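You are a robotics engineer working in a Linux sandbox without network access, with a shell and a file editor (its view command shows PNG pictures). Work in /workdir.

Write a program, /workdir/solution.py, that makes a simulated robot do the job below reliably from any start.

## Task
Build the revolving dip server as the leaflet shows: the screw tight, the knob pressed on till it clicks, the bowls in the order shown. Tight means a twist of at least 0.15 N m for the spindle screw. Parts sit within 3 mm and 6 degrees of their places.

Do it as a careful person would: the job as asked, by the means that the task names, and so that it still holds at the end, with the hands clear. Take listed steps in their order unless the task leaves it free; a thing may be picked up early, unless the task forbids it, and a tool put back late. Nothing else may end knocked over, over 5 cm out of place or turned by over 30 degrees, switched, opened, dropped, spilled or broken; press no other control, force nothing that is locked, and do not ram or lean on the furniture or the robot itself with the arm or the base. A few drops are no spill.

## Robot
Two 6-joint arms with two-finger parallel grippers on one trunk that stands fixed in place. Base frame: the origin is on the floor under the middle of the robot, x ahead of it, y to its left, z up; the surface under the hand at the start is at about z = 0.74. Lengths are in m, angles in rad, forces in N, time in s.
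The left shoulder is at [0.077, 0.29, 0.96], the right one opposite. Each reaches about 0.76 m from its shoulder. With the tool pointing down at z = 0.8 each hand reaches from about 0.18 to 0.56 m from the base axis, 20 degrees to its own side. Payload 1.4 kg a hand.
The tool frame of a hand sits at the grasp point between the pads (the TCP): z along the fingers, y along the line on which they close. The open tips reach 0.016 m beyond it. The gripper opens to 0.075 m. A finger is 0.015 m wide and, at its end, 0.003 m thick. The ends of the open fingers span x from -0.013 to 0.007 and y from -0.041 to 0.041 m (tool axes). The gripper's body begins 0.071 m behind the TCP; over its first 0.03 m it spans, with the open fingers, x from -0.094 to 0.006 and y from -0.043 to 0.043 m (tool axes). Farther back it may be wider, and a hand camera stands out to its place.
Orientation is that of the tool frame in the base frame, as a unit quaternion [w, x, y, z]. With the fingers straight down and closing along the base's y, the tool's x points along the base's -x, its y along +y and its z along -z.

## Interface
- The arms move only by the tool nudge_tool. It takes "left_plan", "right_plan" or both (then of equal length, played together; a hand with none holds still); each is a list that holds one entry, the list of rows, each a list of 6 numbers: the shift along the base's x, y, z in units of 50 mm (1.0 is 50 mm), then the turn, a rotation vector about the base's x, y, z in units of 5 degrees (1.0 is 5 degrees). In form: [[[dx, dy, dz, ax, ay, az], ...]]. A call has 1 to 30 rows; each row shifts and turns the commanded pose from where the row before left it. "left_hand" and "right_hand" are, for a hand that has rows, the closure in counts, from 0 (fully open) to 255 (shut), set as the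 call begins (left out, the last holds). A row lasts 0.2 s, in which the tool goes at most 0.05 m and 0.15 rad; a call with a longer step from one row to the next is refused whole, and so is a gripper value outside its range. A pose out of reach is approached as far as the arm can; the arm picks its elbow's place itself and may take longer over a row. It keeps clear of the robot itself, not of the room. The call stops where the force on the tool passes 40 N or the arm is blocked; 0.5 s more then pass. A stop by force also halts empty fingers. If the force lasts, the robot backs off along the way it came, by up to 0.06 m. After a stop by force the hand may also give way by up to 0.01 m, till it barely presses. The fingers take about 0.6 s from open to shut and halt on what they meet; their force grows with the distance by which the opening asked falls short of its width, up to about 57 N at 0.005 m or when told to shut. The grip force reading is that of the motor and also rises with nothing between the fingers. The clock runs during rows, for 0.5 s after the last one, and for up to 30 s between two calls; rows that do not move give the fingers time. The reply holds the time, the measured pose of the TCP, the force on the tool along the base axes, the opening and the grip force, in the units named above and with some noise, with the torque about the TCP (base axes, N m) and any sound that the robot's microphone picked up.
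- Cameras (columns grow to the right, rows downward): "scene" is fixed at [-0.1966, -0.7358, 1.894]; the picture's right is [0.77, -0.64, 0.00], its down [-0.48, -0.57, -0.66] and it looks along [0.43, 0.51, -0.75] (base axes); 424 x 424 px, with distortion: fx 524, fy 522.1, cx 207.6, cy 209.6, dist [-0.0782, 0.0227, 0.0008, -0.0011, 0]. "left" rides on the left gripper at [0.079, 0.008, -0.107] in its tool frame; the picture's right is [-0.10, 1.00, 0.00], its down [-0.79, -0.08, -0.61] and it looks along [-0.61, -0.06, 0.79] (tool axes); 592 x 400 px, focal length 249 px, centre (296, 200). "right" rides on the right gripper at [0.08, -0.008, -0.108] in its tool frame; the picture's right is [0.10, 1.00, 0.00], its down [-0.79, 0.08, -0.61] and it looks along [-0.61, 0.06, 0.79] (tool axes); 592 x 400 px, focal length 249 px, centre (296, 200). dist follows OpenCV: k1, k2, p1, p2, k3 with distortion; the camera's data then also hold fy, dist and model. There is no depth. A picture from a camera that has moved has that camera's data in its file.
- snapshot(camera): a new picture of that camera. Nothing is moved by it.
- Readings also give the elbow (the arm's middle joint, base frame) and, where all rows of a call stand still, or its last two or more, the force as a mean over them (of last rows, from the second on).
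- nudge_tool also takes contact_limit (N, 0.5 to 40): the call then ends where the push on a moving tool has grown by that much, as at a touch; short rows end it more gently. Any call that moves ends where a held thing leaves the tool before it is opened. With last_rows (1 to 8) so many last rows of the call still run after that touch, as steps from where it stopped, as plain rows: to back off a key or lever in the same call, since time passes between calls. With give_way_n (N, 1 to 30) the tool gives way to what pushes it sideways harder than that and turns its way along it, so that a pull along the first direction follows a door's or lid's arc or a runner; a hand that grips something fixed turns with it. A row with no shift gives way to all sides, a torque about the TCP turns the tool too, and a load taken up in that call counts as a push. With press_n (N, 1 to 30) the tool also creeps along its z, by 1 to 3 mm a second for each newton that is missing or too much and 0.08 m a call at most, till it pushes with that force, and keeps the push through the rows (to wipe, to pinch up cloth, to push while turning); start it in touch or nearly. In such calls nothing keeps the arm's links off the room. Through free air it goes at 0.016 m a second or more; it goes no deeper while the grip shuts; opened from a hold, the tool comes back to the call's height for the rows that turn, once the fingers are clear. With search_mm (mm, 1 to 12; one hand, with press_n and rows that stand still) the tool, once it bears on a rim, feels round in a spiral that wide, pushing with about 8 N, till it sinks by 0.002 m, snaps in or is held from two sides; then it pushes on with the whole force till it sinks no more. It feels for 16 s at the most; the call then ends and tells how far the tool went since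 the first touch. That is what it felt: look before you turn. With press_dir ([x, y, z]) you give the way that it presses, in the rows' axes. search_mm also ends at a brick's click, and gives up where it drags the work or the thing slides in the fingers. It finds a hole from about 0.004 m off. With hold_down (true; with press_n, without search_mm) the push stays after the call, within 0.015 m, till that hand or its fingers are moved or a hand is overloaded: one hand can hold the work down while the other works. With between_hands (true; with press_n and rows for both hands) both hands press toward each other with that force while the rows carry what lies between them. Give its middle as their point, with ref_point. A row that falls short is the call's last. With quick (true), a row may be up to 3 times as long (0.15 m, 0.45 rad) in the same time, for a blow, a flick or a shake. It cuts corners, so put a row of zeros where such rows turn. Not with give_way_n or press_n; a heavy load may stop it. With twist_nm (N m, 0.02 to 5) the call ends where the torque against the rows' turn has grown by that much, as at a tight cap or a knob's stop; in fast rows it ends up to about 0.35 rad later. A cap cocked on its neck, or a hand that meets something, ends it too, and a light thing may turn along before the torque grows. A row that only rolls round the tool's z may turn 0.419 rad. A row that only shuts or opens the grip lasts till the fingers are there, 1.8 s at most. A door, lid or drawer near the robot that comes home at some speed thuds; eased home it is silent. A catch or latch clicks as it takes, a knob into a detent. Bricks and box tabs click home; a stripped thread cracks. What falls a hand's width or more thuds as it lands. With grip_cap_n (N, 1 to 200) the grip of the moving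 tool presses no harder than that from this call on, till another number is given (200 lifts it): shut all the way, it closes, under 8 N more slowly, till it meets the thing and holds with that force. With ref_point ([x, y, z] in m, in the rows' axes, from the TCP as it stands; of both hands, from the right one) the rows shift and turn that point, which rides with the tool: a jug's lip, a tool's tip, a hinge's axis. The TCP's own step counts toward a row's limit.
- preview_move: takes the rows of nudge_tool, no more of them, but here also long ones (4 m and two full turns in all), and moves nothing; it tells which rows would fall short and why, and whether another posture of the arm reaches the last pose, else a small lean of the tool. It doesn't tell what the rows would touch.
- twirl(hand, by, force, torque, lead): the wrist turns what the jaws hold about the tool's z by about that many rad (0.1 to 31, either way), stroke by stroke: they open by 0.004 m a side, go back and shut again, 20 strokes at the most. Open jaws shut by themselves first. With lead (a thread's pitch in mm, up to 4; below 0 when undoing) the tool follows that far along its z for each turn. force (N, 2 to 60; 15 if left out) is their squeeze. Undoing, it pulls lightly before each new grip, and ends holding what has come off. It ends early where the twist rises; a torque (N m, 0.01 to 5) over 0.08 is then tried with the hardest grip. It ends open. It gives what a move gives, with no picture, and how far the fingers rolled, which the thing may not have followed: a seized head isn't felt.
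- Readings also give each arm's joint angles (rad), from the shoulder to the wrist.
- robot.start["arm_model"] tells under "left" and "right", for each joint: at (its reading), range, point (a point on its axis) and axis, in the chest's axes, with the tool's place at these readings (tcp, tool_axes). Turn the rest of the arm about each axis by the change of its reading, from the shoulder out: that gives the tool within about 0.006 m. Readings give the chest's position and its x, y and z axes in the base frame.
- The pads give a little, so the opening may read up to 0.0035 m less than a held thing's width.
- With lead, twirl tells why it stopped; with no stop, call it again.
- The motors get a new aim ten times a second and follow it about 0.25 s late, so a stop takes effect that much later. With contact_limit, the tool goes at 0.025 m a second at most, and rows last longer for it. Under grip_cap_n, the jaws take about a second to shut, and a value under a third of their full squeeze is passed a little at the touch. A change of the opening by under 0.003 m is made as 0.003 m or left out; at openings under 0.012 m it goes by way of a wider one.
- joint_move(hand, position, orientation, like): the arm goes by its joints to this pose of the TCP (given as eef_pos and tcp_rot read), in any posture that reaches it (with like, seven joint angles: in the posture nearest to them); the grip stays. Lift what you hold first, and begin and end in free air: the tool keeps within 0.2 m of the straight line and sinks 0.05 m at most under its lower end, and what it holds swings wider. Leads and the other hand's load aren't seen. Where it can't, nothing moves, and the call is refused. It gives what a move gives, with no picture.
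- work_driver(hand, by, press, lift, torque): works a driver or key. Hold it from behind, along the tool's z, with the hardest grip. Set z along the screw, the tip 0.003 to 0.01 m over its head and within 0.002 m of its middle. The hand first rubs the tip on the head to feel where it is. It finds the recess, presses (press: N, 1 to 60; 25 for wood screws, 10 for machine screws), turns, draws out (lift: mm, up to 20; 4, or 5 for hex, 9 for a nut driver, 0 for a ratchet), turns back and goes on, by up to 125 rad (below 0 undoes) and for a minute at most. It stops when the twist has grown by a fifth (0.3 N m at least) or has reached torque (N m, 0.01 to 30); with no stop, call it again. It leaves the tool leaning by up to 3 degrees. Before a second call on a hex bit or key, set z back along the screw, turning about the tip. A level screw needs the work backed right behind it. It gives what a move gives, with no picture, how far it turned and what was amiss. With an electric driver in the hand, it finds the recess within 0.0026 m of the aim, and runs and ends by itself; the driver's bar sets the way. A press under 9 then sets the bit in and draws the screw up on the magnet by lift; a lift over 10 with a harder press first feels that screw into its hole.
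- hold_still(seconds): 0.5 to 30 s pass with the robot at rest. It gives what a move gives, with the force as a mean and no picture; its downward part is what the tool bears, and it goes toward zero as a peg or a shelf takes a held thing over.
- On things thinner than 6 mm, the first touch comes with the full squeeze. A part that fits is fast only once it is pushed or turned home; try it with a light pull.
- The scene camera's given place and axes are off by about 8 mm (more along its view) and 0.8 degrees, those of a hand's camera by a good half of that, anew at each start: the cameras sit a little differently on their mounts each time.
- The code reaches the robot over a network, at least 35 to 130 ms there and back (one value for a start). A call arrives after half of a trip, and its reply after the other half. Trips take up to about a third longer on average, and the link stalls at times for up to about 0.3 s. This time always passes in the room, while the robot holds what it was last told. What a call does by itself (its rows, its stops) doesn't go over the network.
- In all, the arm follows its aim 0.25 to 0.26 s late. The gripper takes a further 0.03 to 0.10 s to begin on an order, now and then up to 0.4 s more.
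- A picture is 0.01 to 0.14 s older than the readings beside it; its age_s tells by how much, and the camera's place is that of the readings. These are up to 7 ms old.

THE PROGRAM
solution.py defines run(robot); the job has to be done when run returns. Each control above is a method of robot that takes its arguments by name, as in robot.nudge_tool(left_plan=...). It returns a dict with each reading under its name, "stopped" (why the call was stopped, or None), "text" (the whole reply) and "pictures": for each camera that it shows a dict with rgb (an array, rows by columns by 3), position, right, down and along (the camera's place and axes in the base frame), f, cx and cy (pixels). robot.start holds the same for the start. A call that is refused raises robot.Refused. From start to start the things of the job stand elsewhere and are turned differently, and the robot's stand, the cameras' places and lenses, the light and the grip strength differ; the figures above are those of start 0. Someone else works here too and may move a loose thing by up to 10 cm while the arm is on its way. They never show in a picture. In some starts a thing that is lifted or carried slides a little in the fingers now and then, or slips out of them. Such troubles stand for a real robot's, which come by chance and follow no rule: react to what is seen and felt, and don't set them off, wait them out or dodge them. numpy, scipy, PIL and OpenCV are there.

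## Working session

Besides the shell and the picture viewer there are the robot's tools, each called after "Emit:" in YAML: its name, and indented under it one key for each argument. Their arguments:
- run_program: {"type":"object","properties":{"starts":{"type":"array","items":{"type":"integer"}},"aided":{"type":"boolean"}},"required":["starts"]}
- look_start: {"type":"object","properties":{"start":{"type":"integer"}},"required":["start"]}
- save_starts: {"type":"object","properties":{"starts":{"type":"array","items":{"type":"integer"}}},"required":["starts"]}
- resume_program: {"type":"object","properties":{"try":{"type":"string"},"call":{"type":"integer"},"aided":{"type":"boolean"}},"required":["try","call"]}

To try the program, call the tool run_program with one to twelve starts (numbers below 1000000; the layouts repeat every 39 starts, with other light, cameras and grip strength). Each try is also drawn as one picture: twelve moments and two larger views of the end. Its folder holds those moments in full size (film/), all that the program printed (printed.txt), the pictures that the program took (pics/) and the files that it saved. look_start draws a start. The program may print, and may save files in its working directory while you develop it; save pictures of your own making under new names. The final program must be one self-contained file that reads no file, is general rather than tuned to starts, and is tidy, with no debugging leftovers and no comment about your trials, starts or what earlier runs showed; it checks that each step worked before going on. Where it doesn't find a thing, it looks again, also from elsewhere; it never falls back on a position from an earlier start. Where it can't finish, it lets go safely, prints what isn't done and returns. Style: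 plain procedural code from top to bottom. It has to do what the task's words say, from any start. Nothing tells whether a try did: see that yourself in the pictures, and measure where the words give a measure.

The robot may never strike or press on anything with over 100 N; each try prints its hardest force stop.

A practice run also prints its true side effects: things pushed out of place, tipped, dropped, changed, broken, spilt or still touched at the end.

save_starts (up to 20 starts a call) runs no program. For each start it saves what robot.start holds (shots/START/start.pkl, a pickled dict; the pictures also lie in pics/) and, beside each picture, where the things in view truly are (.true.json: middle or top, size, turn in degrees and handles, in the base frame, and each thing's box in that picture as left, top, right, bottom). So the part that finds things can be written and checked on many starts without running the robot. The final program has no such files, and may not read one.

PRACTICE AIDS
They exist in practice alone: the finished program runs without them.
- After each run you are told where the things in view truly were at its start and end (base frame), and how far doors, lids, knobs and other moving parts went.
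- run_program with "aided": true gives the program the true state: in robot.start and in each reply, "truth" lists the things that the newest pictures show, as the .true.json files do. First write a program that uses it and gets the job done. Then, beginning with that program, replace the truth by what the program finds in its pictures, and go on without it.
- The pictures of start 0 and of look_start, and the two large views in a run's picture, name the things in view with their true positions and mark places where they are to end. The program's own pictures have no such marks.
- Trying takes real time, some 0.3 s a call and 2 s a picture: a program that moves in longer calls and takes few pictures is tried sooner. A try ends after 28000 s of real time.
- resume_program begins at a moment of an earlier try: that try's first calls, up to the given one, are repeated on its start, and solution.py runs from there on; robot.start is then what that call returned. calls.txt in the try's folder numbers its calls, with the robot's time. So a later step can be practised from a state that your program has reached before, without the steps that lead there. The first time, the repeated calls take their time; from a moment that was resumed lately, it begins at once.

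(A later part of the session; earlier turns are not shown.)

View /tmp/ends.png

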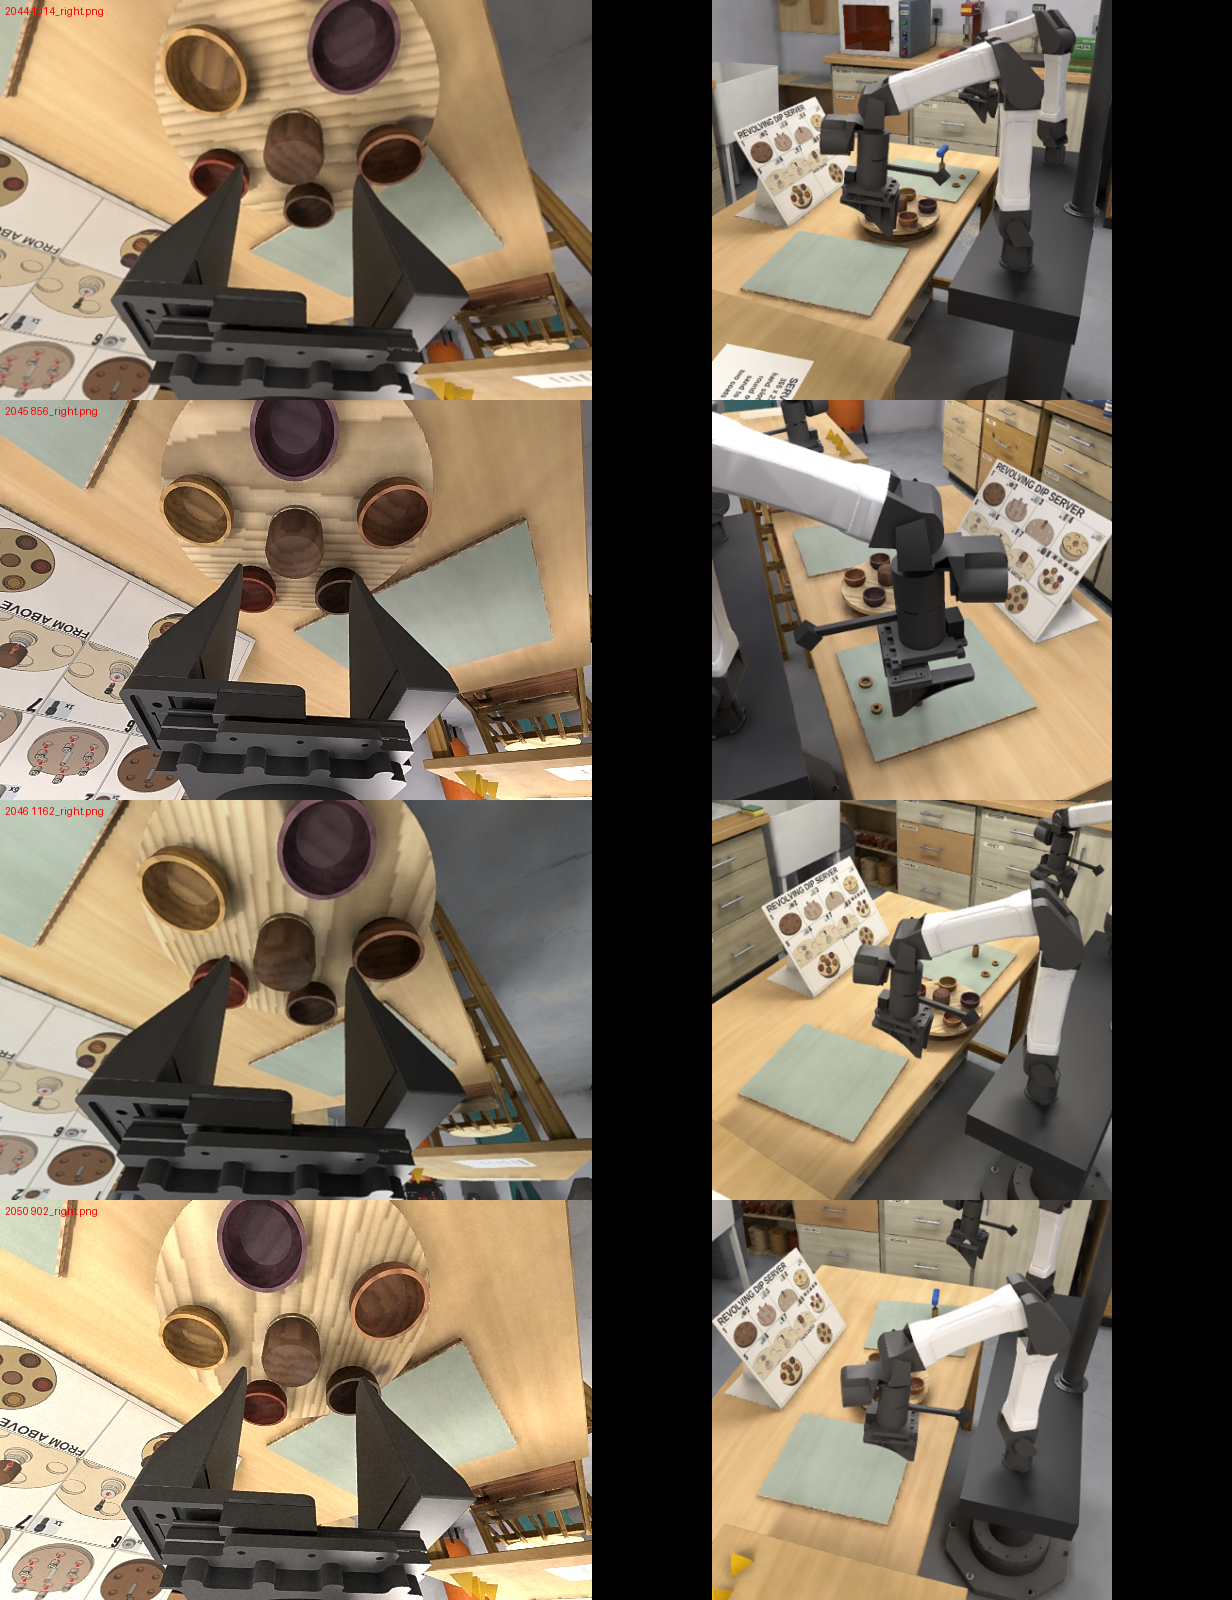

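```bash
cd /workdir; cat src/e_find.py | sed -n 1,338p
```

```text
# ---------------------------------------------------------------- finding the parts

def turned(bodies, rings=(), polarity=0):
    """A shape from measures in mm; its rings are centred: (radius, height, polarity, rear)."""
    return Bag(bodies=[[(r / 1000, z / 1000) for r, z in body] for body in bodies], polarity=polarity,
               rings=[(0, 0, r / 1000, z / 1000, sign, rear) for r, z, sign, rear in rings])


def part_kind(tiers, **more):
    hull = np.vstack([circle(r, z, 24) for r, height in tiers for z in (0, height)])
    return Bag(tiers=tiers, radius=tiers[0][0], height=tiers[-1][1], hull=hull, **more)


RECESSES = [0.080 * heading(-k * 0.4 * np.pi) for k in range(5)]
TOP_FACE = 0.012
TOP = turned([], [(115, 1000 * TOP_FACE, 0, False), (23.9, 16.9, 0, False), (12, 31, 1, False)])
TOP.rings += [(p[0], p[1], 0.0216, TOP_FACE - 0.0003, 0, False) for p in RECESSES]

# tiers: radius and height of the cylinders that hold a part.
# rests: the ways it can lie, as the lean of its axis in degrees and the height of its foot's middle.
# width, grip, force: the jaws' gap on it, where on its axis they take it (upright, lying), and how hard.
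# seat, entry: height of its foot over the base's when it is fitted, and how far it goes in.
# topple: the slant in degrees from which it falls back on its foot.
KINDS = {
    "glide": part_kind(count=6, colour="white", tiers=[(0.0109, 0.021)], rests=[(0, 0), (90, 0.0109)],
                       width=0.0218, grip=(0.0145, 0.0083), force=25, seat=0.0135, entry=0.0075, topple=30,
                       shape=turned([[(10.9, 0), (10.9, 16.6)]], [(5.4, 17.05, 1, False)])),
    "bush": part_kind(count=1, colour="brass", tiers=[(0.0108, 0.046)], rests=[(0, 0), (90, 0.0108)],
                      width=0.0216, grip=(0.0335, 0.036), force=30, seat=0.021, entry=0.043, topple=10,
                      shape=turned([[(10.8, 0), (10.8, 45.8)]], [(7.05, 45.8, 1, False), (7.05, 0, 1, False)])),
    "top": part_kind(count=1, tiers=[(0.115, TOP_FACE), (0.024, 0.018), (0.018, 0.0325)],
                     width=0.036, grip=(0.027,), force=200, seat=0.035, entry=0.0325, topple=0, shape=TOP),
    "washer": part_kind(count=1, colour="white", tiers=[(0.0148, 0.009)], rests=[(0, 0.006), (0, 0)],
                        width=0.0292, grip=(0.009,), force=25, seat=0.065, entry=0.0025, topple=0,
                        shape=turned([[(14.4, 8.9), (14.4, 9)]], [(4.1, 9, 1, False)])),
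    "screw": part_kind(count=1, colour="steel", tiers=[(0.0064, 0.026)], rests=[(0, 0), (79, 0.0029)],
                       width=0.0124, grip=(0.025, 0.022), force=25, seat=0.063, entry=0.011, topple=-1,
                       shape=turned([[(6.2, 18.2), (6.2, 26)], [(1.5, 0), (3.45, 1.5), (3.45, 18.2)]], polarity=1)),
    "knob": part_kind(count=1, colour="brown", tiers=[(0.024, 0.0425)], rests=[(0, 0)],
                      width=0.0476, grip=(0.0235,), force=200, seat=0.054, entry=0.028, topple=0,
                      shape=turned([[(23.8, 0), (23.8, 31), (20.5, 36), (14, 40), (4, 42.5)]], polarity=1)),
    "bowl": part_kind(count=5, colour="wood", tiers=[(0.027, 0.030)], rests=[(0, 0)],
                      width=0.053, grip=(0.0215,), force=20, seat=0.0415, entry=0.006, topple=0,
                      shape=turned([[(19.8, 0), (23.8, 8), (26.7, 19), (27, 30)]], [(23.9, 30, 1, False)])),
}
LOOSE_GLIDE = turned([[(10.9, 0), (10.9, 16.6)]], [(5.4, 17.05, 0, False), (10.7, 16.6, 0, False), (10.7, 0, 0, False)])
STANDING_SCREW = turned([[(6.2, 18.2), (6.2, 26)]], [(3.2, 26, 0, False)])

# the bowls' woods in the leaflet's order, clockwise from above, with their pinkness, warmth and brightness
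WOODS = {"padauk": (0.243, 0.315, -1.12), "oak": (-0.003, 0.3, -0.5), "purpleheart": (0.245, 0.1, -1.07),
         "cherry": (0.097, 0.305, -0.68), "walnut": (0.1, 0.193, -0.95)}


def hues(view):
    """Pinkness, warmth and brightness of each pixel, as logarithms."""
    red, green, blue = np.moveaxis(np.log(cv2.GaussianBlur(view.rgb.astype(np.float32), (0, 0), 0.9) + 4), 2, 0)
    return (red + blue) / 2 - green, (red - blue) / 2, green


def learn_tint(hand, views):
    """Takes the boards' colour in this hand's camera as the measure for all other colours.

    Under any light they and the table make the commonest pair of hues whose warmth differs by 0.2.
    """
    points, pixels = W.middle + [0, 0.25 * SIDE[hand], 0] + lattice(0.22, 0.004), []
    for view in views:
        uv = project(view, points)
        pixels.append(sample(np.dstack(hues(view)[:2]), uv)[visible(view, uv)])
    pixels = np.vstack(pixels)
    counts, pinks, warms = np.histogram2d(*pixels.T, (np.arange(-0.2, 0.06, 0.005), np.arange(-0.3, 0.6, 0.01)))
    counts = cv2.GaussianBlur(counts, (0, 0), 2)
    pairs = counts[:, :-20] * counts[:, 20:]
    i, j = np.unravel_index(pairs.argmax(), pairs.shape)
    W.arm[hand].tint = np.median(pixels[(abs(pixels - [pinks[i], warms[j]]) < [0.05, 0.08]).all(1)], 0)


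def tones(view):
    """The hues of each pixel as they compare with the boards'; also which pixels look like board, table and glare."""
    pink, warm, light = hues(view)
    pink, warm = pink - W.arm[view.hand].tint[0], warm - W.arm[view.hand].tint[1]
    board = (abs(warm) < 0.1) & (abs(pink + 0.02) < 0.048)
    table = (abs(warm - 0.2) < 0.1) & (abs(pink - 0.002) < 0.047)
    red, green, blue = np.moveaxis(cv2.blur(view.rgb, (3, 3)).astype(int), 2, 0)
    glare = np.maximum(red, green) > 228
    table |= glare & (red > green + 2) & (blue < red - 30) & (blue > 130) & (warm > 0.07)
    ground = ((board | table) & (view.hidden == 0) & (light > 4.0)).astype(np.float32)
    light = light - (cv2.blur(light * ground, (71, 71)) + 0.05) / (cv2.blur(ground, (71, 71)) + 0.01)
    return pink, warm, light, board, table, glare


def coloured(view, name, uv):
    """How far some pixels have a material's colour, from 0 to 1."""
    if not hasattr(view, "masks"):
        pink, warm, light, board, table, glare = tones(view)
        slope = cv2.morphologyEx(view.soft, cv2.MORPH_GRADIENT, np.ones((3, 3), np.uint8)).max(2)
        masks = dict(edge=slope > 0.04 * WHITE, board=board & (light > -0.8) & ~glare, table=table & (light > -0.8),
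                     glare=glare, bare=(board | table) & (light > -0.8), blue=warm < -0.22,
                     brass=(pink < -0.11) & (warm > 0.25),
                     white=(abs(warm) < 0.11) & (pink > 0.028) & (light > -0.65) & ~table,
                     steel=(abs(warm) < 0.11) & ((light < -0.45) | (pink > 0.03)),
                     brown=(abs(pink - 0.115) < 0.07) & (abs(warm - 0.19) < 0.11),
                     wood=((pink > 0.05) & (warm > 0.07) | (warm > 0.29) | (light < -1.2)) & (pink > -0.14) & ~table)
        view.masks = {key: mask * np.uint8(255) for key, mask in masks.items()}
    return sample(view.masks[name], uv) / np.float32(255)


def layer(view, name, z):
    """A colour mask laid out on the table's grid at a height, and where the camera sees that grid."""
    grid = np.stack(np.broadcast_arrays(GRID_X[:, None], GRID_Y[None, :], z), -1)
    uv = project(view, grid)
    seen = visible(view, uv) & (np.linalg.norm(grid - view.eye[0], axis=2) < 1.9 * (view.eye[0][2] - z))
    return coloured(view, name, uv) * seen, seen


def resting(kind, middle, ground, rest, yaw):
    """Pose of a part that rests on the ground with its middle over a point."""
    R = rz(yaw) @ ry(rest[0] * DEG)
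    return at_height(middle - R[:, 2] * KINDS[kind].height / 2, ground + rest[1]), R


def loose_part(kind, p, R, **more):
    return Bag(kind=kind, p=p, R=R, wood=None, ball_seen=False, **more)


def middle_of(part):
    return part.p + part.R[:, 2] * KINDS[part.kind].height / 2


def lies(part):
    return part.R[2, 2] < 0.7


def alike(part, other, gap):
    """Whether two fits show a part at one place and resting in one way."""
    agreement = part.R[:, 2] @ other.R[:, 2]
    return (apart(middle_of(part), middle_of(other)) < gap and abs(part.p[2] - other.p[2]) < 0.004
            and (agreement if part.kind == "screw" else abs(agreement)) > 0.85)


def sunk_shape(kind):
    """The shape of a part without what its seat hides."""
    spec = KINDS[kind]
    return Bag(**vars(spec.shape), sunk=spec.entry + 0.0005 if kind in ("glide", "screw", "bowl") else -1)


def loose_shape(kind, pose):
    if kind == "screw" and pose[1][2, 2] > 0.7:
        return STANDING_SCREW
    return LOOSE_GLIDE if kind == "glide" else KINDS[kind].shape


def colour_match(view, kind, pose, shifts=np.zeros((1, 3))):
    """For each shift of a part, how well its colour fills its outline and ends there."""
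    points, normal, _ = outline(view, Bag(**{**vars(loose_shape(kind, pose)), "rings": []}), pose)
    if len(points) < 10:
        return np.zeros(len(shifts))
    colour, uv = KINDS[kind].colour, project(view, points + shifts[:, None])
    step = normal * (0.5 + 0.002 * view.f / ((pose[0] - view.eye[0]) @ view.eye[1][:, 2]))
    inside = uv - step * max(1, KINDS[kind].radius / 0.01)
    return ((coloured(view, colour, inside) - coloured(view, colour, uv + step)) * visible(view, uv)).mean(1)


def settle(view, kind, poses, span, close=False):
    """The best fit of a part near any of some poses. Its merit, by colour and by edges, tells how sure that is.

    Close to the hand its shadow spoils the colours, and a large part shows an error in height.
    """
    shape, tinted = loose_shape(kind, poses[0]), 0.2 if close else 0.5
    heights = (-0.002, 0, 0.002) if close and KINDS[kind].radius > 0.02 else (0,)
    shifts = lattice(span, 0.001 if close else max(0.001, span / 5), heights)
    match = np.array([tinted * colour_match(view, kind, pose, shifts)
                      + 2 * (1 - tinted) * edge_match(view, shape, pose, shifts) for pose in poses])
    match -= 8 * abs(shifts[:, 2])
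    i, j = np.unravel_index(match.argmax(), match.shape)
    found = fit(view, shape, (poses[i][0] + shifts[j], poses[i][1]), [0.003, 0.003, 0.001, 0.01, 0.01, 0.15],
                (4, 3, 2, 2, 1.5) if close else (3, 2, 1.5))
    found.kind, found.view = kind, view
    found.merit = (1 - tinted) * found.score + tinted * colour_match(view, kind, (found.p, found.R))[0]
    return found


def peaks(values, least, gap):
    """Places on the table's grid where values are highest within a gap."""
    places, values = [], values.copy()
    while values.max() > least and len(places) < 14:
        i, j = np.unravel_index(values.argmax(), values.shape)
        places.append(np.array([GRID_X[i], GRID_Y[j], 0.0]))
        cv2.circle(values, (int(j), int(i)), int(gap / CELL), 0, -1)
    return places


def guesses(view, kind, spot, span, close=False):
    """Fits of a part near a point, one for each way that it may rest there; a bowl may lean on a recess's rim."""
    spec, found, heights = KINDS[kind], [], support()
    on_rim = kind == "bowl" and is_fitted("top") and apart(spot, W.base) < 0.115
    for rest in spec.rests + [(10, 0.0034)] * int(on_rim):
        ground = float(cell(heights, spot + circle(0 if rest[0] else 0.7 * spec.radius, 0, 8)).max())
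        middle = on_plane(view, project(view, spot), ground + rest[1] + np.cos(rest[0] * DEG) * spec.height / 2)
        for yaws in np.arange(0, 180 if kind == "bush" else 360, 20).reshape(-1, 3) if rest[0] else [[0]]:
            found.append(settle(view, kind, [resting(kind, middle, ground, rest, a * DEG) for a in yaws], span, close))
    return found


def detect(view, kind, region):
    """All likely parts of a kind that a picture shows within a region of the table's grid."""
    spec, found = KINDS[kind], []
    level = np.maximum(support(), MAT) + (0.005 if kind == "screw" else spec.height / 2)
    mask, radius = layer(view, spec.colour, level)[0], spec.radius / CELL
    blobs = average(mask, disc(radius)) - 0.7 * average(mask, disc(2.2 * radius + 2, 1.6 * radius + 1))
    for spot in peaks(blobs * region, 0.3, 1.7 * spec.radius + 0.004):
        fits = guesses(view, kind, at_height(spot, cell(level, spot)), 0.004 + spec.height / 5)
        found += [f for f in fits if f.merit > max(0.5, max(g.merit for g in fits) - 0.1) and f.count >= 12]
    return found


def share(views, name, z):
    """In what share of the pictures each cell of the table's grid has a colour."""
    masks, seen = zip(*[layer(view, name, z) for view in views])
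    return sum(masks) / np.maximum(sum(seen), 1)


def map_table(views):
    """Maps the two boards, the bare patches and the blue key."""
    area = (abs(GRID_X[:, None] - W.middle[0]) < 0.32) & (abs(GRID_Y - W.middle[1]) < 0.62)
    board = share(views, "board", MAT) / (1.05 - share(views, "glare", MAT))
    W.ground = np.full(board.shape, TABLE, np.float32)
    for side in (-1, 1):
        cells = grown(grown((board > 0.6) & area & (side * (GRID_Y - W.middle[1]) > 0), -0.0075), 0.0075)
        count, labels, stats, _ = cv2.connectedComponentsWithStats(cells.astype(np.uint8))
        if count > 1:
            largest = labels == 1 + stats[1:, 4].argmax()
            touching = np.unique(labels[cells & grown(grown(largest, 0.06), 0.06)])
            corners = cv2.boxPoints(cv2.minAreaRect(cv2.findNonZero(np.isin(labels, touching).astype(np.uint8))))
            cv2.fillConvexPoly(W.ground, np.round(corners).astype(np.int32), MAT)
    W.bare = np.where(W.ground > TABLE + 0.001, board > 0.4, share(views, "bare", TABLE) > 0.45) & area
    W.key = grown(grown((share(views, "blue", 0.837) > 0.5) & area, -0.004), 0.008)
    W.region = grown(grown(grown(W.bare, -0.005), 0.045), -0.03) | (W.ground > TABLE + 0.001)


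def in_sight(view, part):
    middle = middle_of(part)
    return (visible(view, project(view, middle + circle(KINDS[part.kind].radius, 0, 6))).all()
            and norm(middle - view.eye[0]) < 1.9 * (view.eye[0][2] - middle[2]))


def gather(kind, views, region, gap):
    """Likely parts of a kind; each has the merit that all pictures of its place give it, less the worst."""
    fits, tried, parts = [f for view in views for f in detect(view, kind, region)], [], []
    for f in sorted(fits, key=lambda f: -f.merit * min(f.count, 30)):
        if not cell(region, middle_of(f)) or any(alike(f, g, gap) for g in tried):
            continue
        tried.append(f)
        others = [view for view in views if view is not f.view and in_sight(view, f)]
        seen = [f] + [settle(view, kind, [(f.p, f.R)], 0.6 * gap) for view in others]
        merits = sorted([g.merit for g in seen] + [0.5] * (len(seen) == 1), reverse=True)
        seen = [g for g in seen if g.merit > 0.5]
        best = max(seen, key=lambda g: g.merit ** 3 * g.count)
        scatter = np.median([apart(middle_of(g), middle_of(best)) for g in seen])
        merit = np.mean(merits[:max(2, len(merits) - 1)]) - 12 * scatter
        parts.append(loose_part(kind, best.p, best.R, seen=seen, merit=merit))
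    return parts


def take_stock(views, gap, sought=None):
    """The loose parts; where two claim the same place, the surer one has it. The sought kind may lie on the server."""
    wanted = {kind: spec.count - sum(seat.kind == kind for seat in W.fitted) for kind, spec in KINDS.items()}
    server = near(W.base, 0.115 if is_fitted("top") else 0.1)
    face = server.copy()
    for part in fitted_parts():
        if sought and part.kind != "top" and not (part.kind == "glide" and is_fitted("top")):
            face &= ~near(part.p, KINDS[part.kind].radius + min(KINDS[sought].radius - 0.002, 0.009))
    table = W.region & (near(shoulder("left"), 0.7) | near(shoulder("right"), 0.7))
    found = [part for kind in KINDS if wanted[kind] and kind != "top"
             for part in gather(kind, views, np.where(server, face & (kind == sought), table), gap)]
    found.sort(key=lambda part: 0.12 * sum(apart(p, middle_of(part)) < 0.02 for p in W.empty) - part.merit)
    parts = []
    for part in found:
        room = all(apart(middle_of(part), middle_of(other))
                   > (0.8 if other.kind == part.kind else 1.05) * (KINDS[part.kind].radius + KINDS[other.kind].radius)
                   for other in parts)
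        if room and part.merit > 0.5 and sum(other.kind == part.kind for other in parts) < wanted[part.kind]:
            parts.append(part)
        elif room: note('  spare', part.kind, '%.2f' % part.merit, part.p.round(3), lies(part))  #D
    return parts + (find_top(views) if wanted["top"] else [])


def name_woods(bowls):
    """Gives each loose bowl the wood, of those not yet fitted, that its colour suits."""
    names, looks = [name for name in WOODS if not any(seat.wood == name for seat in W.fitted)], []
    for bowl in bowls:
        pixels = []
        for found in bowl.seen:
            uv = project(found.view, found.p + np.vstack([circle(r, 0.03) for r in (0.008, 0.015, 0.022)]))
            values = sample(np.dstack(tones(found.view)[:3]).astype(np.float32), uv)[visible(found.view, uv)]
            pixels += [v for v in values if v[2] >= np.median(values[:, 2])]
        looks.append(np.median(pixels, 0))
    misfit = [[norm((tone - WOODS[name]) / [0.012, 0.027, 0.11]) ** 2 for name in names] for tone in looks]
    for i, j in zip(*linear_sum_assignment(np.reshape(misfit, (len(looks), len(names))))):
        bowls[i].wood = names[j]
        note('wood', names[j], looks[i], bowls[i].p)  #D


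def note_landmarks(parts):
    """Upright parts that several pictures show tie those pictures together."""
    for part in parts:
        if part.kind in ("glide", "bowl") and not lies(part):
            seen, height = [f for f in part.seen if f.merit > 0.68 and f.count > 20], 0.8 * KINDS[part.kind].height
            rays = [(f.view, f.view.eye[1].T @ (f.p + height * UP - f.view.eye[0]), part.p[2] + height) for f in seen]
            W.landmarks += [rays] * (len(rays) > 1)


def fit_top(view, pose, span):
    """Full pose of the round top as this picture has it, or None."""
    (p, R), rim, shifts = pose, Bag(bodies=[], rings=TOP.rings[:3], polarity=0), lattice(span, 0.002)
    p = p + shifts[edge_match(view, rim, pose, shifts).argmax()]
    shifts, yaws = lattice(0.004, 0.002), np.arange(0, 72, 2) * DEG
    match = np.array([edge_match(view, TOP, (p, R @ rz(a)), shifts) for a in yaws])
    i, j = np.unravel_index(match.argmax(), match.shape)
    found = fit(view, TOP, (p + shifts[j], R @ rz(yaws[i])), [0.006] * 3 + [0.05] * 3, (6, 4, 3, 2, 2, 1.5))
    return found if found.score > 0.45 and found.count > 70 else None


def find_top(views):
    """The top, as a list of one part or none: a pale disc on a board, or else a large round edge anywhere."""
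    pale = share(views, "table", MAT + TOP_FACE)
    disc_match = (average(pale, disc(44)) - 0.6 * average(pale, disc(52, 48))) * grown(W.ground > TABLE + 0.001, 0.02)
    edges = share(views, "edge", MAT + TOP_FACE)
    ring_match = (average(edges, disc(48, 44)) - average(edges, disc(56, 52))) * W.region
    for spot in peaks(disc_match, 0.35, 0.05)[:2] + peaks(ring_match, 0.05, 0.03)[:6]:
        for height in (MAT, TABLE, MAT + 0.016):
            fits = [fit_top(view, (at_height(spot, height), np.eye(3)), 0.024) for view in views
                    if apart(view.eye[0], spot) < 0.3]
            best = max(filter(None, fits), key=lambda found: found.count * found.score, default=None)
            if best and best.score > 0.55:
                return [loose_part("top", best.p, best.R)]
    return []
```

```bash
cd /workdir; cat src/f_plan.py; grep -n "def st\b\|def st(" -A14 src/dev.py; cat rs2.py; cat build.sh
```

```text
# ---------------------------------------------------------------- the server and what stands in the way

def seat_for(kind, offset=(0, 0), wood=None):
    return Bag(kind=kind, wood=wood, offset=(offset[0], offset[1], KINDS[kind].seat))


def place_of(seat):
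    return W.base + rz(W.base_yaw) @ seat.offset


def is_fitted(kind, offset=(0, 0)):
    return any(seat.kind == kind and apart(seat.offset, offset) < 0.01 for seat in W.fitted)


def fitted_parts():
    return [Bag(kind=seat.kind, p=place_of(seat), R=np.eye(3)) for seat in W.fitted]


def server_shape():
    """The edges that the server shows as far as it is built."""
    if is_fitted("top"):
        rings = [ring for ring in TOP.rings
                 if not is_fitted("bowl", ring[:2]) and ring[2] > 0.015 * is_fitted("washer")]
        bodies = [[(r, z + seat.offset[2], *seat.offset[:2]) for r, z in KINDS[seat.kind].shape.bodies[0]]
                  for seat in W.fitted if seat.kind in ("knob", "bowl")]
        rings = [(x, y, radius, z + KINDS["top"].seat, sign, True) for x, y, radius, z, sign, _ in rings]
        return Bag(bodies=bodies, rings=rings, polarity=0, sunk=KINDS["top"].seat + TOP_FACE - 0.001)
    rings = [(*ring[:2], 0.0109, 0.0301, -1, False) if is_fitted("glide", ring[:2]) else ring
             for ring in BASE_POCKETS.rings]
    rings.append((0, 0, 0.00705, 0.0668, 1, False) if is_fitted("bush") else BASE.rings[-1])
    return Bag(bodies=BASE.bodies, rings=rings, polarity=1)


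def in_hand(hand, tool):
    """The part that a hand holds, as it stands at a pose of the tool."""
    held = W.arm[hand].held
    return Bag(kind=held.kind, p=tool[0] + tool[1] @ held.p, R=tool[1] @ held.R)


def behind(view, parts):
    """The view with all that some parts cover left out."""
    cover = np.zeros_like(view.hidden)
    for part in parts:
        uv = project(view, part.p + KINDS[part.kind].hull @ part.R.T)
        cv2.fillConvexPoly(cover, cv2.convexHull(np.round(np.clip(uv, -2000, 2000)).astype(np.int32)), 1)
    return Bag(**{**vars(view), "hidden": view.hidden | cv2.dilate(cover, np.ones((5, 5), np.uint8))})


def clear_view(view, part):
    """The view without the knob and the bowls that stand between the camera and a part."""
    return behind(view, [other for other in fitted_parts() if other.kind in ("knob", "bowl")
                         and apart(other.p, view.eye[0]) < apart(part.p, view.eye[0]) - 0.01])


def fit_server(view, span=0.008, swing=6, least=0.5):
    """Full pose of the server as this picture has it, or None if it scores less than least.

    The search goes over a span and a swing in degrees; of turns that look alike, it takes the smallest.
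    """
    shape, place = server_shape(), W.base
    view = behind(view, [in_hand(view.hand, view.grip)] if W.arm[view.hand].held else [])
    if span > 0.01:
        rim = Bag(bodies=[], rings=shape.rings[:1], polarity=0) if is_fitted("top") else BASE_RIM
        shifts = lattice(span, 0.002 if span < 0.05 else 0.003)
        place = place + shifts[edge_match(view, rim, (place, np.eye(3)), shifts).argmax()]
    shifts, swings = lattice(0.008, 0.0016), np.arange(-swing, swing + 1, 1.5)
    match = np.array([edge_match(view, shape, (place, rz(W.base_yaw + a * DEG)), shifts) for a in swings])
    match -= 0.012 * np.minimum(abs(swings[:, None]) / min(swing, 45), 1) + 1.5 * np.linalg.norm(shifts, axis=1)
    i, j = np.unravel_index(match.argmax(), match.shape)
    start = place + shifts[j], rz(W.base_yaw + swings[i] * DEG)
    found = fit(view, shape, start, [0.003, 0.003, 0.003, 0.012, 0.012, 0.03])
    note('   server %.2f %d' % (found.score, found.count), ((found.p - W.base) * 1e3).round(1), turn_vector(found.R @ rz(-W.base_yaw)).round(3))  #D
    if found.score < least or found.count < (40 if span < 0.01 else 70):
        return None
    W.base, W.base_yaw = at_height(found.p, TABLE), W.base_yaw + turn_vector(found.R @ rz(-W.base_yaw))[2]
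    return found


def support():
    """Map of the heights at which a loose part can rest."""
    if not is_fitted("top"):
        return np.where(near(W.base, 0.1), TABLE + BASE_FACE, W.ground)
    recesses = sum(near(place_of(seat_for("bowl", recess)), 0.0216) for recess in RECESSES)
    face = np.where(recesses, KINDS["bowl"].seat, KINDS["top"].seat + TOP_FACE)
    return np.where(near(W.base, 0.115), TABLE + face, W.ground)


def relief_of(part):
    """Map of a part's heights."""
    spec = KINDS[part.kind]
    if lies(part):
        cells = sum(near(part.p + s * part.R[:, 2], spec.radius) for s in np.linspace(0.004, spec.height - 0.004, 5))
        return (cells > 0) * (middle_of(part)[2] + spec.radius)
    return np.max([near(part.p, radius) * (part.p[2] + height) for radius, height in spec.tiers], 0)


def relief(without=None):
    """Map of the heights of all solid things; what is not known counts as tall."""
    if W.ground is None:
        return np.full((len(GRID_X), len(GRID_Y)), 0.85)
    unknown = ~grown(W.region, 0.02) & (GRID_X[:, None] > W.middle[0] + 0.16)
    heights = np.maximum(np.maximum(support(), 0.847 * (W.key | unknown)), near(W.base, 0.007) * (TABLE + SPINDLE_TOP))
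    heights[:, abs(GRID_Y - W.middle[1]) > 0.585] = 0.885  # furniture beside the table
    for part in fitted_parts() + W.loose:
        if part is not without:
            heights = np.maximum(heights, relief_of(part))
    return heights


# ---------------------------------------------------------------- choosing hand and attitude

TILT_STEP = 5 * DEG
TILTS, YAWS = np.arange(-7, 14) * TILT_STEP, np.arange(24) * 15 * DEG
PLAY = 0.014  # how much wider than a part the jaws open


def pad(R):
    """The point between the fingertips, in tool axes, that meets a part's axis, 5.5 mm over their lowest corner."""
    up = R[2]
    x, corner = 0.0005 - 0.004 * up[0], 0.0058 if up[0] < 0 else -0.0048
    return np.array([x, 0, 0.0158]) + up * (0.0055 - (x - corner) * up[0])


def weigh_obstacles(without=None):
    """Readies the maps against which attitudes are judged, each with the cost of reaching into it."""
    solid = relief(without)
    rough = np.maximum(solid, 0.76 * (W.clutter & ~(near(middle_of(without), 0.02) if without else False)))
    rims = (solid < MAT + 0.001) | is_fitted("top") & (solid == support())
    solid = solid - 0.005 * rims  # a fingertip may come to rest on the edge of a board or a recess
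    W.obstacles = [(spread(solid, 0.0025), np.inf), (spread(rough, 0.0025), 15), (spread(rough, 0.0075), 5),
                   (spread(rough, 0.0125), 1.5)]
    W.costs = {}


def stance_cost(hand, point, width, yaw, tilt):
    """How awkward it is to have the fingertips at a point in this attitude."""
    veer, R = wrap(yaw - bearing(hand, point)), attitude(yaw, tilt)
    if abs(veer) > 106 * DEG:
        return np.inf
    p = point - R @ pad(R)
    points = hand_points(width + PLAY)
    body = p + points @ R.T - 0.006 * (points[:, 2:] < -0.05) * UP
    crowding = sum(cost for heights, cost in W.obstacles if (cell(heights, body) > body[:, 2]).any())
    room = min(slack(hand, p, R), slack(hand, p + 0.035 * UP, R)) if crowding < np.inf else -1
    if room < 0 or body[:, 0].min() < 0.09:
        return np.inf
    over_recess = is_fitted("knob") and apart(point, W.base) < 0.1
    sight = np.linspace(p + R @ CAMERA + 0.02 * UP, point + (-0.02 if over_recess else 0.005) * UP, 16)[:-2]
    failures = sum(side == hand and apart(place, point) < 0.02 and (axes * R).sum() > 2.85
                   for side, place, axes in W.barred)
    stretch = max(0, 1.25 - true_angles(hand, p + 0.02 * UP, R)[2])
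    return ((tilt / (20 * DEG)) ** 2 + (veer / (70 * DEG)) ** 2 + (stretch / 0.2) ** 2
            + (max(0, 0.12 - room) / 0.05) ** 2 + (max(0, 0.18 - body[:, 0].min()) / 0.013) ** 2
            + crowding + 20 * failures + 14 * (cell(W.obstacles[0][0], sight) > sight[:, 2]).any())


def stances(hand, point, width, yaws=YAWS):
    """For each of the tilts, the least cost of a stance at a point and the yaw that has it."""
    keys = [(hand, tuple(point.round(4)), width, round(yaw / DEG) % 360) for yaw in yaws]
    for key, yaw in zip(keys, yaws):
        if key not in W.costs:
            W.costs[key] = [stance_cost(hand, point, width, yaw, tilt) for tilt in TILTS]
    table = np.array([W.costs[key] for key in keys])
    return table.min(0), np.asarray(yaws)[table.argmin(0)]


def flipped(part):
    """A glide or bush with its ends exchanged."""
    length = KINDS[part.kind].shape.bodies[0][-1][1]
    return Bag(**{**vars(part), "p": part.p + part.R[:, 2] * length, "R": part.R @ rx(np.pi)})


def grasps(part):
    """The ways to take a part: where along its axis, with what gap and yaws, and the steps of tilt that set it upright.

    A lying part can also be taken by its two ends, askew so that the jaws turn it, or by the screw's shank,
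    but only to lay it down elsewhere. The same goes for a glide as long as it isn't known which end has the ball.
    """
    spec = KINDS[part.kind]
    usual = dict(part=part, width=spec.width, spare=0.0, skew=0.0, lift=0.0, ends=False, steps=None, cost=0)
    if not lies(part):
        return [Bag(**{**usual, "along": spec.grip[0], "yaws": YAWS, "steps": 0})]
    ways, toward = [], lean_of(part.R)[1]
    for yaw in (toward, toward + np.pi):
        ways.append(dict(along=spec.height / 2, yaws=[yaw + np.pi / 2], width=spec.height, lift=0.001,
                         ends=True, cost=8))
        for skew in np.array([-40, -20, 0, 20, 40]) * DEG:
            askew = dict(yaws=[yaw + skew], skew=skew, spare=0.016 * skew ** 2)
            if skew:
                ways.append(dict(askew, along=spec.grip[1], cost=3 + 16 * skew ** 2))
            if part.kind == "screw":
                ways.append(dict(askew, along=0.009, width=0.0069, lift=0.002, cost=10 + 24 * skew ** 2))
    for end in [part] + [flipped(part)] * (part.kind == "bush"):
        lean, toward = lean_of(end.R)
        for yaw, sign in ((0, 1), (np.pi, -1)):
            steps = sign * round(lean / TILT_STEP) if part.kind != "glide" or part.ball_seen else None
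            ways.append(dict(part=end, along=spec.grip[1], yaws=[toward + yaw], steps=steps))
    return [Bag(**{**usual, **way}) for way in ways]


def grasp_point(part, grasp):
    return part.p + part.R[:, 2] * grasp.along + grasp.lift * UP


def free_spots(part):
    """Bare places near the server with room to put a part down."""
    spec = KINDS[part.kind]
    free = W.bare & (relief(part) < W.ground + 0.001) & (spread(W.ground, 0.003) == spread(W.ground, -0.003))
    room = elbow_room(free) - max(spec.radius, 0.8 * spec.height * lies(part))
    reach = np.min([abs(distances(shoulder(hand)) - 0.38) for hand in SIDE], 0)
    worth = 1 + np.minimum(room, 0.04) - 0.1 * distances(W.base)
    worth *= (room > 0.012) & (reach < 0.15) & (GRID_X[:, None] > 0.26)
    return [at_height(spot, cell(W.ground, spot)) for spot in peaks(worth, 0, 0.06)]


def plan(part, seat, spots=(), relay=True):
    """The first move of the cheapest way to a part's seat, straight or by way of a spot; with no seat, to a spot."""
    spec, best, goals = KINDS[part.kind], Bag(cost=np.inf), []
    for spot in spots:
        if spec.topple >= 0:
            goal = Bag(kind=part.kind, p=spot, R=np.eye(3))
            goals.append((goal, 6 + plan(goal, seat).cost if seat else 0))
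        for yaw in YAWS if relay and lies(part) else []:
            R = rz(yaw) @ ry(spec.rests[1][0] * DEG)
            p = at_height(spot - spec.grip[1] * R[:, 2], spot[2] + spec.rests[1][1])
            goal = Bag(kind=part.kind, p=p, R=R, ball_seen=True)
            goals.append((goal, 6 + min(plan(goal, seat, [spot], False).cost, 90)))
    usable = [grasp for grasp in grasps(part) if grasp.steps is not None or relay and spots]
    for hand, grasp in product(SIDE, usable):
        costs, yaws = stances(hand, grasp_point(grasp.part, grasp), grasp.width + grasp.spare, grasp.yaws)
        if not np.isfinite(costs).any():
            continue
        options = []
        if seat and grasp.steps is not None:
            put_costs, put_yaws = stances(hand, place_of(seat) + grasp.along * UP, grasp.width)
            unseen = (TILTS > 42 * DEG) * (part.kind == "bush")  # from so low the camera misses the base
            options.append((None, 0, grasp.steps, (put_costs + 40 * unseen, put_yaws)))
        for goal, onward in goals:
            point = grasp_point(goal, grasp)
            if lies(goal):
                yaw = grasp.yaws[0] - grasp.skew + lean_of(goal.R)[1] - lean_of(grasp.part.R)[1]
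                options.append((goal, onward + grasp.cost, 0, stances(hand, point, grasp.width, [yaw])))
            elif grasp.steps is not None:
                for short in range(1 + spec.topple // 5 * lies(part)):
                    risk, steps = 8 * (5 * short / max(spec.topple, 1)) ** 2, grasp.steps - short * np.sign(grasp.steps)
                    options.append((goal, onward + risk, steps, stances(hand, point, grasp.width)))
        for goal, extra, steps, (put_costs, put_yaws) in options:
            total = extra + costs + np.r_[costs + np.inf, put_costs, costs + np.inf][len(TILTS) + steps:][:len(TILTS)]
            i = total.argmin()
            if total[i] < best.cost:
                best = Bag(cost=total[i], hand=hand, grasp=grasp, take=attitude(yaws[i], TILTS[i]), goal=goal,
                           put=attitude(put_yaws[i + steps], TILTS[i + steps]))
    return best


def best_move(parts, seat):
    """Chooses among parts that would do for a seat, and how to move the chosen one; None if there is no way."""
    moves = []
    for by_spots in (False, True):
        for part in parts if min([move.cost for move in moves] + [np.inf]) > 17 else []:
            weigh_obstacles(part)
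            moves.append(Bag(loose=part, **vars(plan(part, seat, free_spots(part) if by_spots else ()))))
    best = min(moves, key=lambda move: move.cost)
    return best if best.cost < np.inf else None


def clearing_move(part, seat, cost):
    """A move that takes a knob or a bowl from beside a part, if the part then costs much less than now; else None."""
    everything = W.loose
    neighbours = sorted((other for other in W.loose if other is not part and other.kind in ("knob", "bowl")
                         and apart(other.p, part.p) < 0.12), key=lambda other: apart(other.p, part.p))
    for neighbour in neighbours:
        forget(neighbour)
        move = best_move([part], seat)
        if move and move.cost < cost - 15:
            W.loose = everything
            weigh_obstacles(neighbour)
            move = plan(neighbour, None, [spot for spot in free_spots(neighbour) if apart(spot, part.p) > 0.14])
            return Bag(loose=neighbour, **vars(move)) if move.cost < 25 else None
    W.loose = everything
    return None
41:def st(hand, label):
42-    note('  ', label, hand, (tool_pose(hand)[0] * 1e3).round(1), 'F', W.reply[hand + '_force'], 'w', opening(hand), 'gf', W.reply[hand + '_finger_force'])
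43-def checkpoint(label):
44-    S = {k: v for k, v in vars(W).items() if k not in ('robot', 'reply', 'sightings', 'landmarks', 'costs', 'obstacles')}
45-    S['loose'] = [Bag(**{k: v for k, v in vars(p).items() if k not in ('seen', 'view')}) for p in W.loose]
46-    CHECK.append((W.robot.n, label, zlib.compress(pickle.dumps(S), 9))); note('=====', len(CHECK) - 1, label, 't=%.0f' % W.reply['t'], usage()); save()
47-def restore(robot, n, blob):
48-    vars(W).update(pickle.loads(zlib.decompress(base64.b64decode(blob)))); W.robot, W.reply = robot, robot.start; robot.n = n
49-    if 'left_eef_pos' not in W.reply: W.reply = robot.hold_still(seconds=.5)
50-def usage():
51-    u = resource.getrusage(resource.RUSAGE_SELF); return 'mem %d cpu %.0f' % (u.ru_maxrss >> 10, u.ru_utime + u.ru_stime)
52-def save():
53-    open('notes.txt', 'w').write('\n'.join(NOTES) + '\n')
54-    pickle.dump(dict(log=LOG, views=VIEWS, truth0=W.robot.start.get('truth'), models={h: W.arm[h].model for h in SIDE}, check=CHECK,
55-                     tints={h: getattr(W.arm[h], 'tint', None) for h in SIDE},
# python3 rs2.py RUN checkpoint_index call 'code' -> src/xr.py (resume at any call with an earlier checkpoint's state)
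import sys,pickle,base64,os,textwrap
sys.path.insert(0,'.')
import solution
D=pickle.load(open('runs/%s/log.pkl'%sys.argv[1],'rb'))
n,label,blob=D['check'][int(sys.argv[2])]
open('src/xr.py','w').write('''def job(robot):
    restore(robot, %d, %r)
    for hand in SIDE:
        W.arm[hand].command = read_pose(hand)
        W.arm[hand].parked = abs(read_pose(hand)[0][1]) > 0.39 and read_pose(hand)[0][2] > 0.93 and read_pose(hand)[0][0] < 0.34
    try:
%s
        print("Reached the end.")
    except Unfinished as trouble:
        print("Not done:", trouble)
    withdraw()
def run(robot): dev_run(robot, job)
'''%(int(sys.argv[3]),base64.b64encode(blob).decode(),textwrap.indent(sys.argv[4],' '*8)))
print(n,label,len(blob))
#!/bin/bash
# usage: build.sh x1  -> dev build
cat src/[a-h]_*.py src/dev.py src/$1.py > solution.py; python3 -c "import solution"
```

```bash
cd /workdir; for d in runs/04[0-5]_* runs/03*_*; do if grep -q "press [0-9]" $d/printed.txt 2>/dev/null; then echo "== $d"; grep -n "press [0-9]\|heard\|released knob\|lowered knob" $d/printed.txt | cut -c1-200 | tail -12; fi; done | head -150
```

```text
(no output)
```

```bash
cd /workdir; for d in runs/044_* runs/040_* runs/039_* runs/038_* runs/037_* runs/036_* runs/035_*; do f=$d/notes.txt; if [ -f $f ] && grep -q "press [0-9]" $f; then echo "== $d"; grep -n "press [0-9]\|heard\|released knob\|lowered knob\|HEARD\|STOP" $f | awk '/lowered knob/{p=1} p' | cut -c1-170 | head -9; fi; done | head -220; sed -n 1,40p src/dev.py
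```

```text
== runs/044_start1132
579:[717]    lowered knob unseen believed [-0.6 -0.1  1.6]
580:[718]    press 8 right [375.7  51.4 827.7] F [0.1, -1.5, 11.0] w 0.0461 gf 52.3000
581:[719]    press 12 right [375.8  51.2 826.7] F [-0.9, -2.0, 14.0] w 0.0461 gf 52.7000
582:[720] ! None ['heard: snap']
583:[720]    press 16 right [375.5  50.8 825.1] F [1.4, -0.6, 18.5] w 0.0458 gf 52.2000
586:[726]    released knob unseen
== runs/044_start1134
528:[743]    lowered knob unseen believed [-0.2  0.5  1.6]
529:[744]    press 8 left [426.4  55.  827.1] F [-1.0, 0.3, 11.8] w 0.0455 gf 50.4000
530:[745] ! None ['heard: snap']
531:[745]    press 12 left [425.8  55.  825.8] F [0.9, -0.4, 14.7] w 0.0455 gf 49.4000
534:[751]    released knob unseen
== runs/044_start1135
437:[692]    lowered knob err [-19.9  -0.8  -0.5] tilt 1 3 z [0.794, 0.838] believed [0.2 0.2 1.5] true [1.9 1.6 1.9]
438:[693]    press 8 right [376.9  76.1 826.3] F [-1.2, -2.3, 8.9] w 0.0468 gf 50.3000
439:[694] ! None ['heard: snap']
440:[694]    press 12 right [376.2  75.3 824.4] F [0.6, -0.4, 13.4] w 0.0468 gf 50.1000
443:[700]    released knob err [-19.8  -0.    0.4] tilt 0 3 z [0.793, 0.836]
== runs/044_start1137
506:[710]    lowered knob err [ 6.2 -1.6  0.2] tilt 1 1 z [0.794, 0.838] believed [-0.4  0.8  1.7] true [1.3 0.9 1.5]
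507:[711] ! None ['heard: snap']
508:[711]    press 8 left [343.7 106.1 828.1] F [-0.2, -0.2, 11.4] w 0.0466 gf 51.5000
511:[717]    released knob err [ 6.1 -1.1 -0.3] tilt 0 1 z [0.793, 0.836]
== runs/044_start1138
616:[926]    lowered knob unseen believed [-0.5 -0.3  1.8]
617:[927] ! None ['heard: snap']
618:[927]    press 8 right [419.4  52.1 825.6] F [0.5, -0.3, 12.7] w 0.0455 gf 58.6000
621:[933]    released knob unseen
== runs/044_start1139
489:[768]    lowered knob err [-11.2   1.1   0.8] tilt 1 3 z [0.794, 0.838] believed [-0.6 -0.4  2.3] true [1.7 2.  1.5]
490:[769] ! None ['heard: snap']
491:[769]    press 8 right [405.4  61.7 825.8] F [-1.4, -1.5, 9.6] w 0.0455 gf 59.8000
494:[775]    released knob err [-11.8   1.5   0.5] tilt 0 3 z [0.793, 0.836]
== runs/044_start1140
566:[803]    lowered knob unseen believed [-0.4  0.5  1.7]
567:[804]    press 8 left [412.   60.6 825.2] F [0.1, -0.2, 10.9] w 0.0456 gf 54.5000
568:[805]    press 12 left [411.9  60.6 824.6] F [-0.9, 0.3, 13.6] w 0.0456 gf 54.6000
569:[806] ! None ['heard: snap']
570:[806]    press 16 left [411.6  61.1 823.4] F [-1.4, 1.4, 17.4] w 0.0456 gf 54.3000
573:[812]    released knob unseen
== runs/044_start1143
477:[664]    lowered knob unseen believed [-0.8 -0.5  2.1]
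478:[665] ! None ['heard: snap']
479:[665]    press 8 right [413.   49.9 826.1] F [-1.9, -3.0, 9.5] w 0.0465 gf 53.8000
482:[671]    released knob unseen
== runs/039_start1043
577:[909]    lowered knob err [-5.3  1.6  0.7] tilt 2 4 z [0.793, 0.838] believed [0.1 0.2 1.8] true [2.  2.  1.1]
578:[910]    press 8 right [417.1  48.4 827.5] F [-3.2, -3.2, 10.5] w 0.0455 gf 59.9000
579:[911] ! None ['heard: snap']
580:[911]    press 12 right [416.3  47.5 826.1] F [-0.7, -1.2, 14.0] w 0.0455 gf 60.3000
583:[917]    released knob err [-5.6  1.8  0.2] tilt 0 4 z [0.793, 0.836]
== runs/039_start1048
486:[722]    lowered knob unseen believed [-0.6 -0.4  2.1]
487:[723] ! None ['heard: snap']
488:[723]    press 8 right [430.6  -1.9 825.3] F [-1.7, -1.3, 10.1] w 0.0456 gf 52.9000
491:[729]    released knob unseen
== runs/039_start1052
501:[735]    lowered knob err [-18.7   0.8  -0.2] tilt 0 3 z [0.794, 0.837] believed [-0.3 -0.1  1.8] true [0.6 2.7 2. ]
502:[736]    press 8 right [407.3  57.7 825.6] F [0.7, 0.9, 10.3] w 0.0456 gf 54.7000
503:[737]    press 12 right [405.7  56.7 824.1] F [-1.6, -0.7, 12.6] w 0.0456 gf 54.7000
504:[738] ! None ['heard: snap']
505:[738]    press 16 right [404.   56.6 821.8] F [1.3, 0.5, 16.7] w 0.0456 gf 54.8000
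508:[744]    released knob err [-18.6   1.1  -0.2] tilt 0 3 z [0.793, 0.836]
== runs/039_start1055
526:[731]    lowered knob err [4.1 4.7 0.7] tilt 1 3 z [0.794, 0.838] believed [-0.7 -0.4  2.3] true [0.7 1.9 1.6]
527:[732]    press 8 right [412.7  57.2 826.7] F [-1.7, -2.7, 10.1] w 0.0462 gf 51.1000
528:[733] ! None ['heard: snap']
529:[733]    press 12 right [412.2  56.5 824.9] F [-1.8, -3.0, 14.2] w 0.0462 gf 50.6000
532:[739]    released knob err [3.5 4.6 0.6] tilt 0 3 z [0.793, 0.836]
== runs/039_start1058
493:[683]    lowered knob err [ 2.  -0.5  1.1] tilt 1 2 z [0.794, 0.838] believed [-0.8 -0.7  2.4] true [1.5 1.5 1.3]
494:[684]    press 8 right [414.  49. 829.] F [-0.9, -1.6, 11.5] w 0.0467 gf 53.5000
495:[685]    press 12 right [413.2  49.1 828.2] F [-1.9, -1.9, 15.4] w 0.0467 gf 54.2000
496:[686] ! None ['heard: snap']
497:[686]    press 16 right [412.9  48.5 826.6] F [-0.1, -0.5, 19.6] w 0.0467 gf 53.6000
500:[692]    released knob err [ 1.8 -1.4  0.8] tilt 0 3 z [0.793, 0.836]
== runs/039_start76
511:[765]    lowered knob err [-17.7  -0.8  -0.1] tilt 1 2 z [0.794, 0.837] believed [-0.3 -0.1  1.7] true [0.5 1.6 1.8]
512:[766] ! None ['heard: snap']
513:[766]    press 8 right [407.   46.1 825.3] F [-0.3, -0.9, 10.6] w 0.0459 gf 49.8000
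516:[772]    released knob err [-17.5  -0.3  -0.4] tilt 0 2 z [0.793, 0.836]
== runs/035_start1010


# ---- development logging
import pickle, time, traceback, zlib, base64, resource
LOG, NOTES, VIEWS, CHECK = [], [], [], []
def note(*a):
    with np.printoptions(precision=4, suppress=True, linewidth=200):
        NOTES.append('[%d] ' % getattr(getattr(W, 'robot', 0), 'n', 0) + ' '.join(('%.4f' % x) if isinstance(x, float) else str(x) for x in a).replace('array', ''))
def extra(r): return [x for x in r['text'].split('\n') if not x.startswith(('left_','right_','t:','chest','right joints','left joints','stops so far','stopped in row'))]
class Spy:
    def __init__(s, robot): s.r = robot; s.start = robot.start; s.Refused = robot.Refused; s.n = 0; s.truth = robot.start.get('truth')
    def __getattr__(s, name):
        def call(**k):
            r = getattr(s.r, name)(**k); s.n += 1
            if r.get('truth'): s.truth = r['truth']
            LOG.append(dict(n=s.n, call=name, args=k, r={a: b for a, b in r.items() if a not in ('pictures', 'text', 'truth')}, extra=extra(r)))
            if name != 'snapshot' and (extra(r) or r['stopped']): note('!', str(r['stopped']).replace('; the commanded pose is now the measured one', ''), extra(r))
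            return r
        return call
_look = look
def look(hand):
    v = _look(hand)
    d = {k: getattr(v, k) for k in ('hand', 'q', 'tool', 'width', 'f', 'mount', 'centre')}
    held = W.arm[hand].held
    d.update(n=W.robot.n, model=W.arm[hand].model.copy(), truth=W.robot.truth, tag=traceback.extract_stack()[-2].name + '/' + traceback.extract_stack()[-3].name,
             held=held and Bag(**{**vars(held), 'loose': None}), base=getattr(W, 'base', None), yaw=getattr(W, 'base_yaw', None), fitted=list(W.fitted))
    VIEWS.append(d); v.n = W.robot.n
    return v
def true(name): return [t for t in W.robot.truth or [] if name in t['name'].split()[-1]]
def truth(label, kind, part, goal=None):
    """believed against true place of a part, relative to the server if a goal is given"""
    if part is None or not true(kind): return note('  ', label, kind, 'unseen' if part else 'NONE', *([] if goal is None else ['believed', ((part.p - goal) * 1e3).round(1)]))
    c = part.p + part.R[:, 2] * KINDS[kind].height / 2
    t = min(true(kind), key=lambda t: norm(c - t['centre']))
    out = ['err', ((c - t['centre']) * 1e3).round(1), 'tilt', t['tilt'], round(lean_of(part.R)[0] / DEG), 'z', t['foot_top_z']]
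    b = true('base') or true('top')
    if goal is not None and b:
        seat = at_height(np.array(b[0]['centre']) + goal - W.base, goal[2])
        out += ['believed', ((part.p - goal) * 1e3).round(1), 'true', ((t['centre'] - part.R[:, 2] * KINDS[kind].height / 2 - seat) * 1e3).round(1)]
    note('  ', label, kind, *out)
```

```bash
cd /workdir; cat src/xf.py; cat final.sh
```

```text
def run(robot): dev_run(robot, _run)
#!/bin/bash
cat src/[a-h]_*.py | grep -v '#D$' > ${1:-solution.py}; python3 -m py_compile ${1:-solution.py} && python3 lint.py ${1:-solution.py}
```

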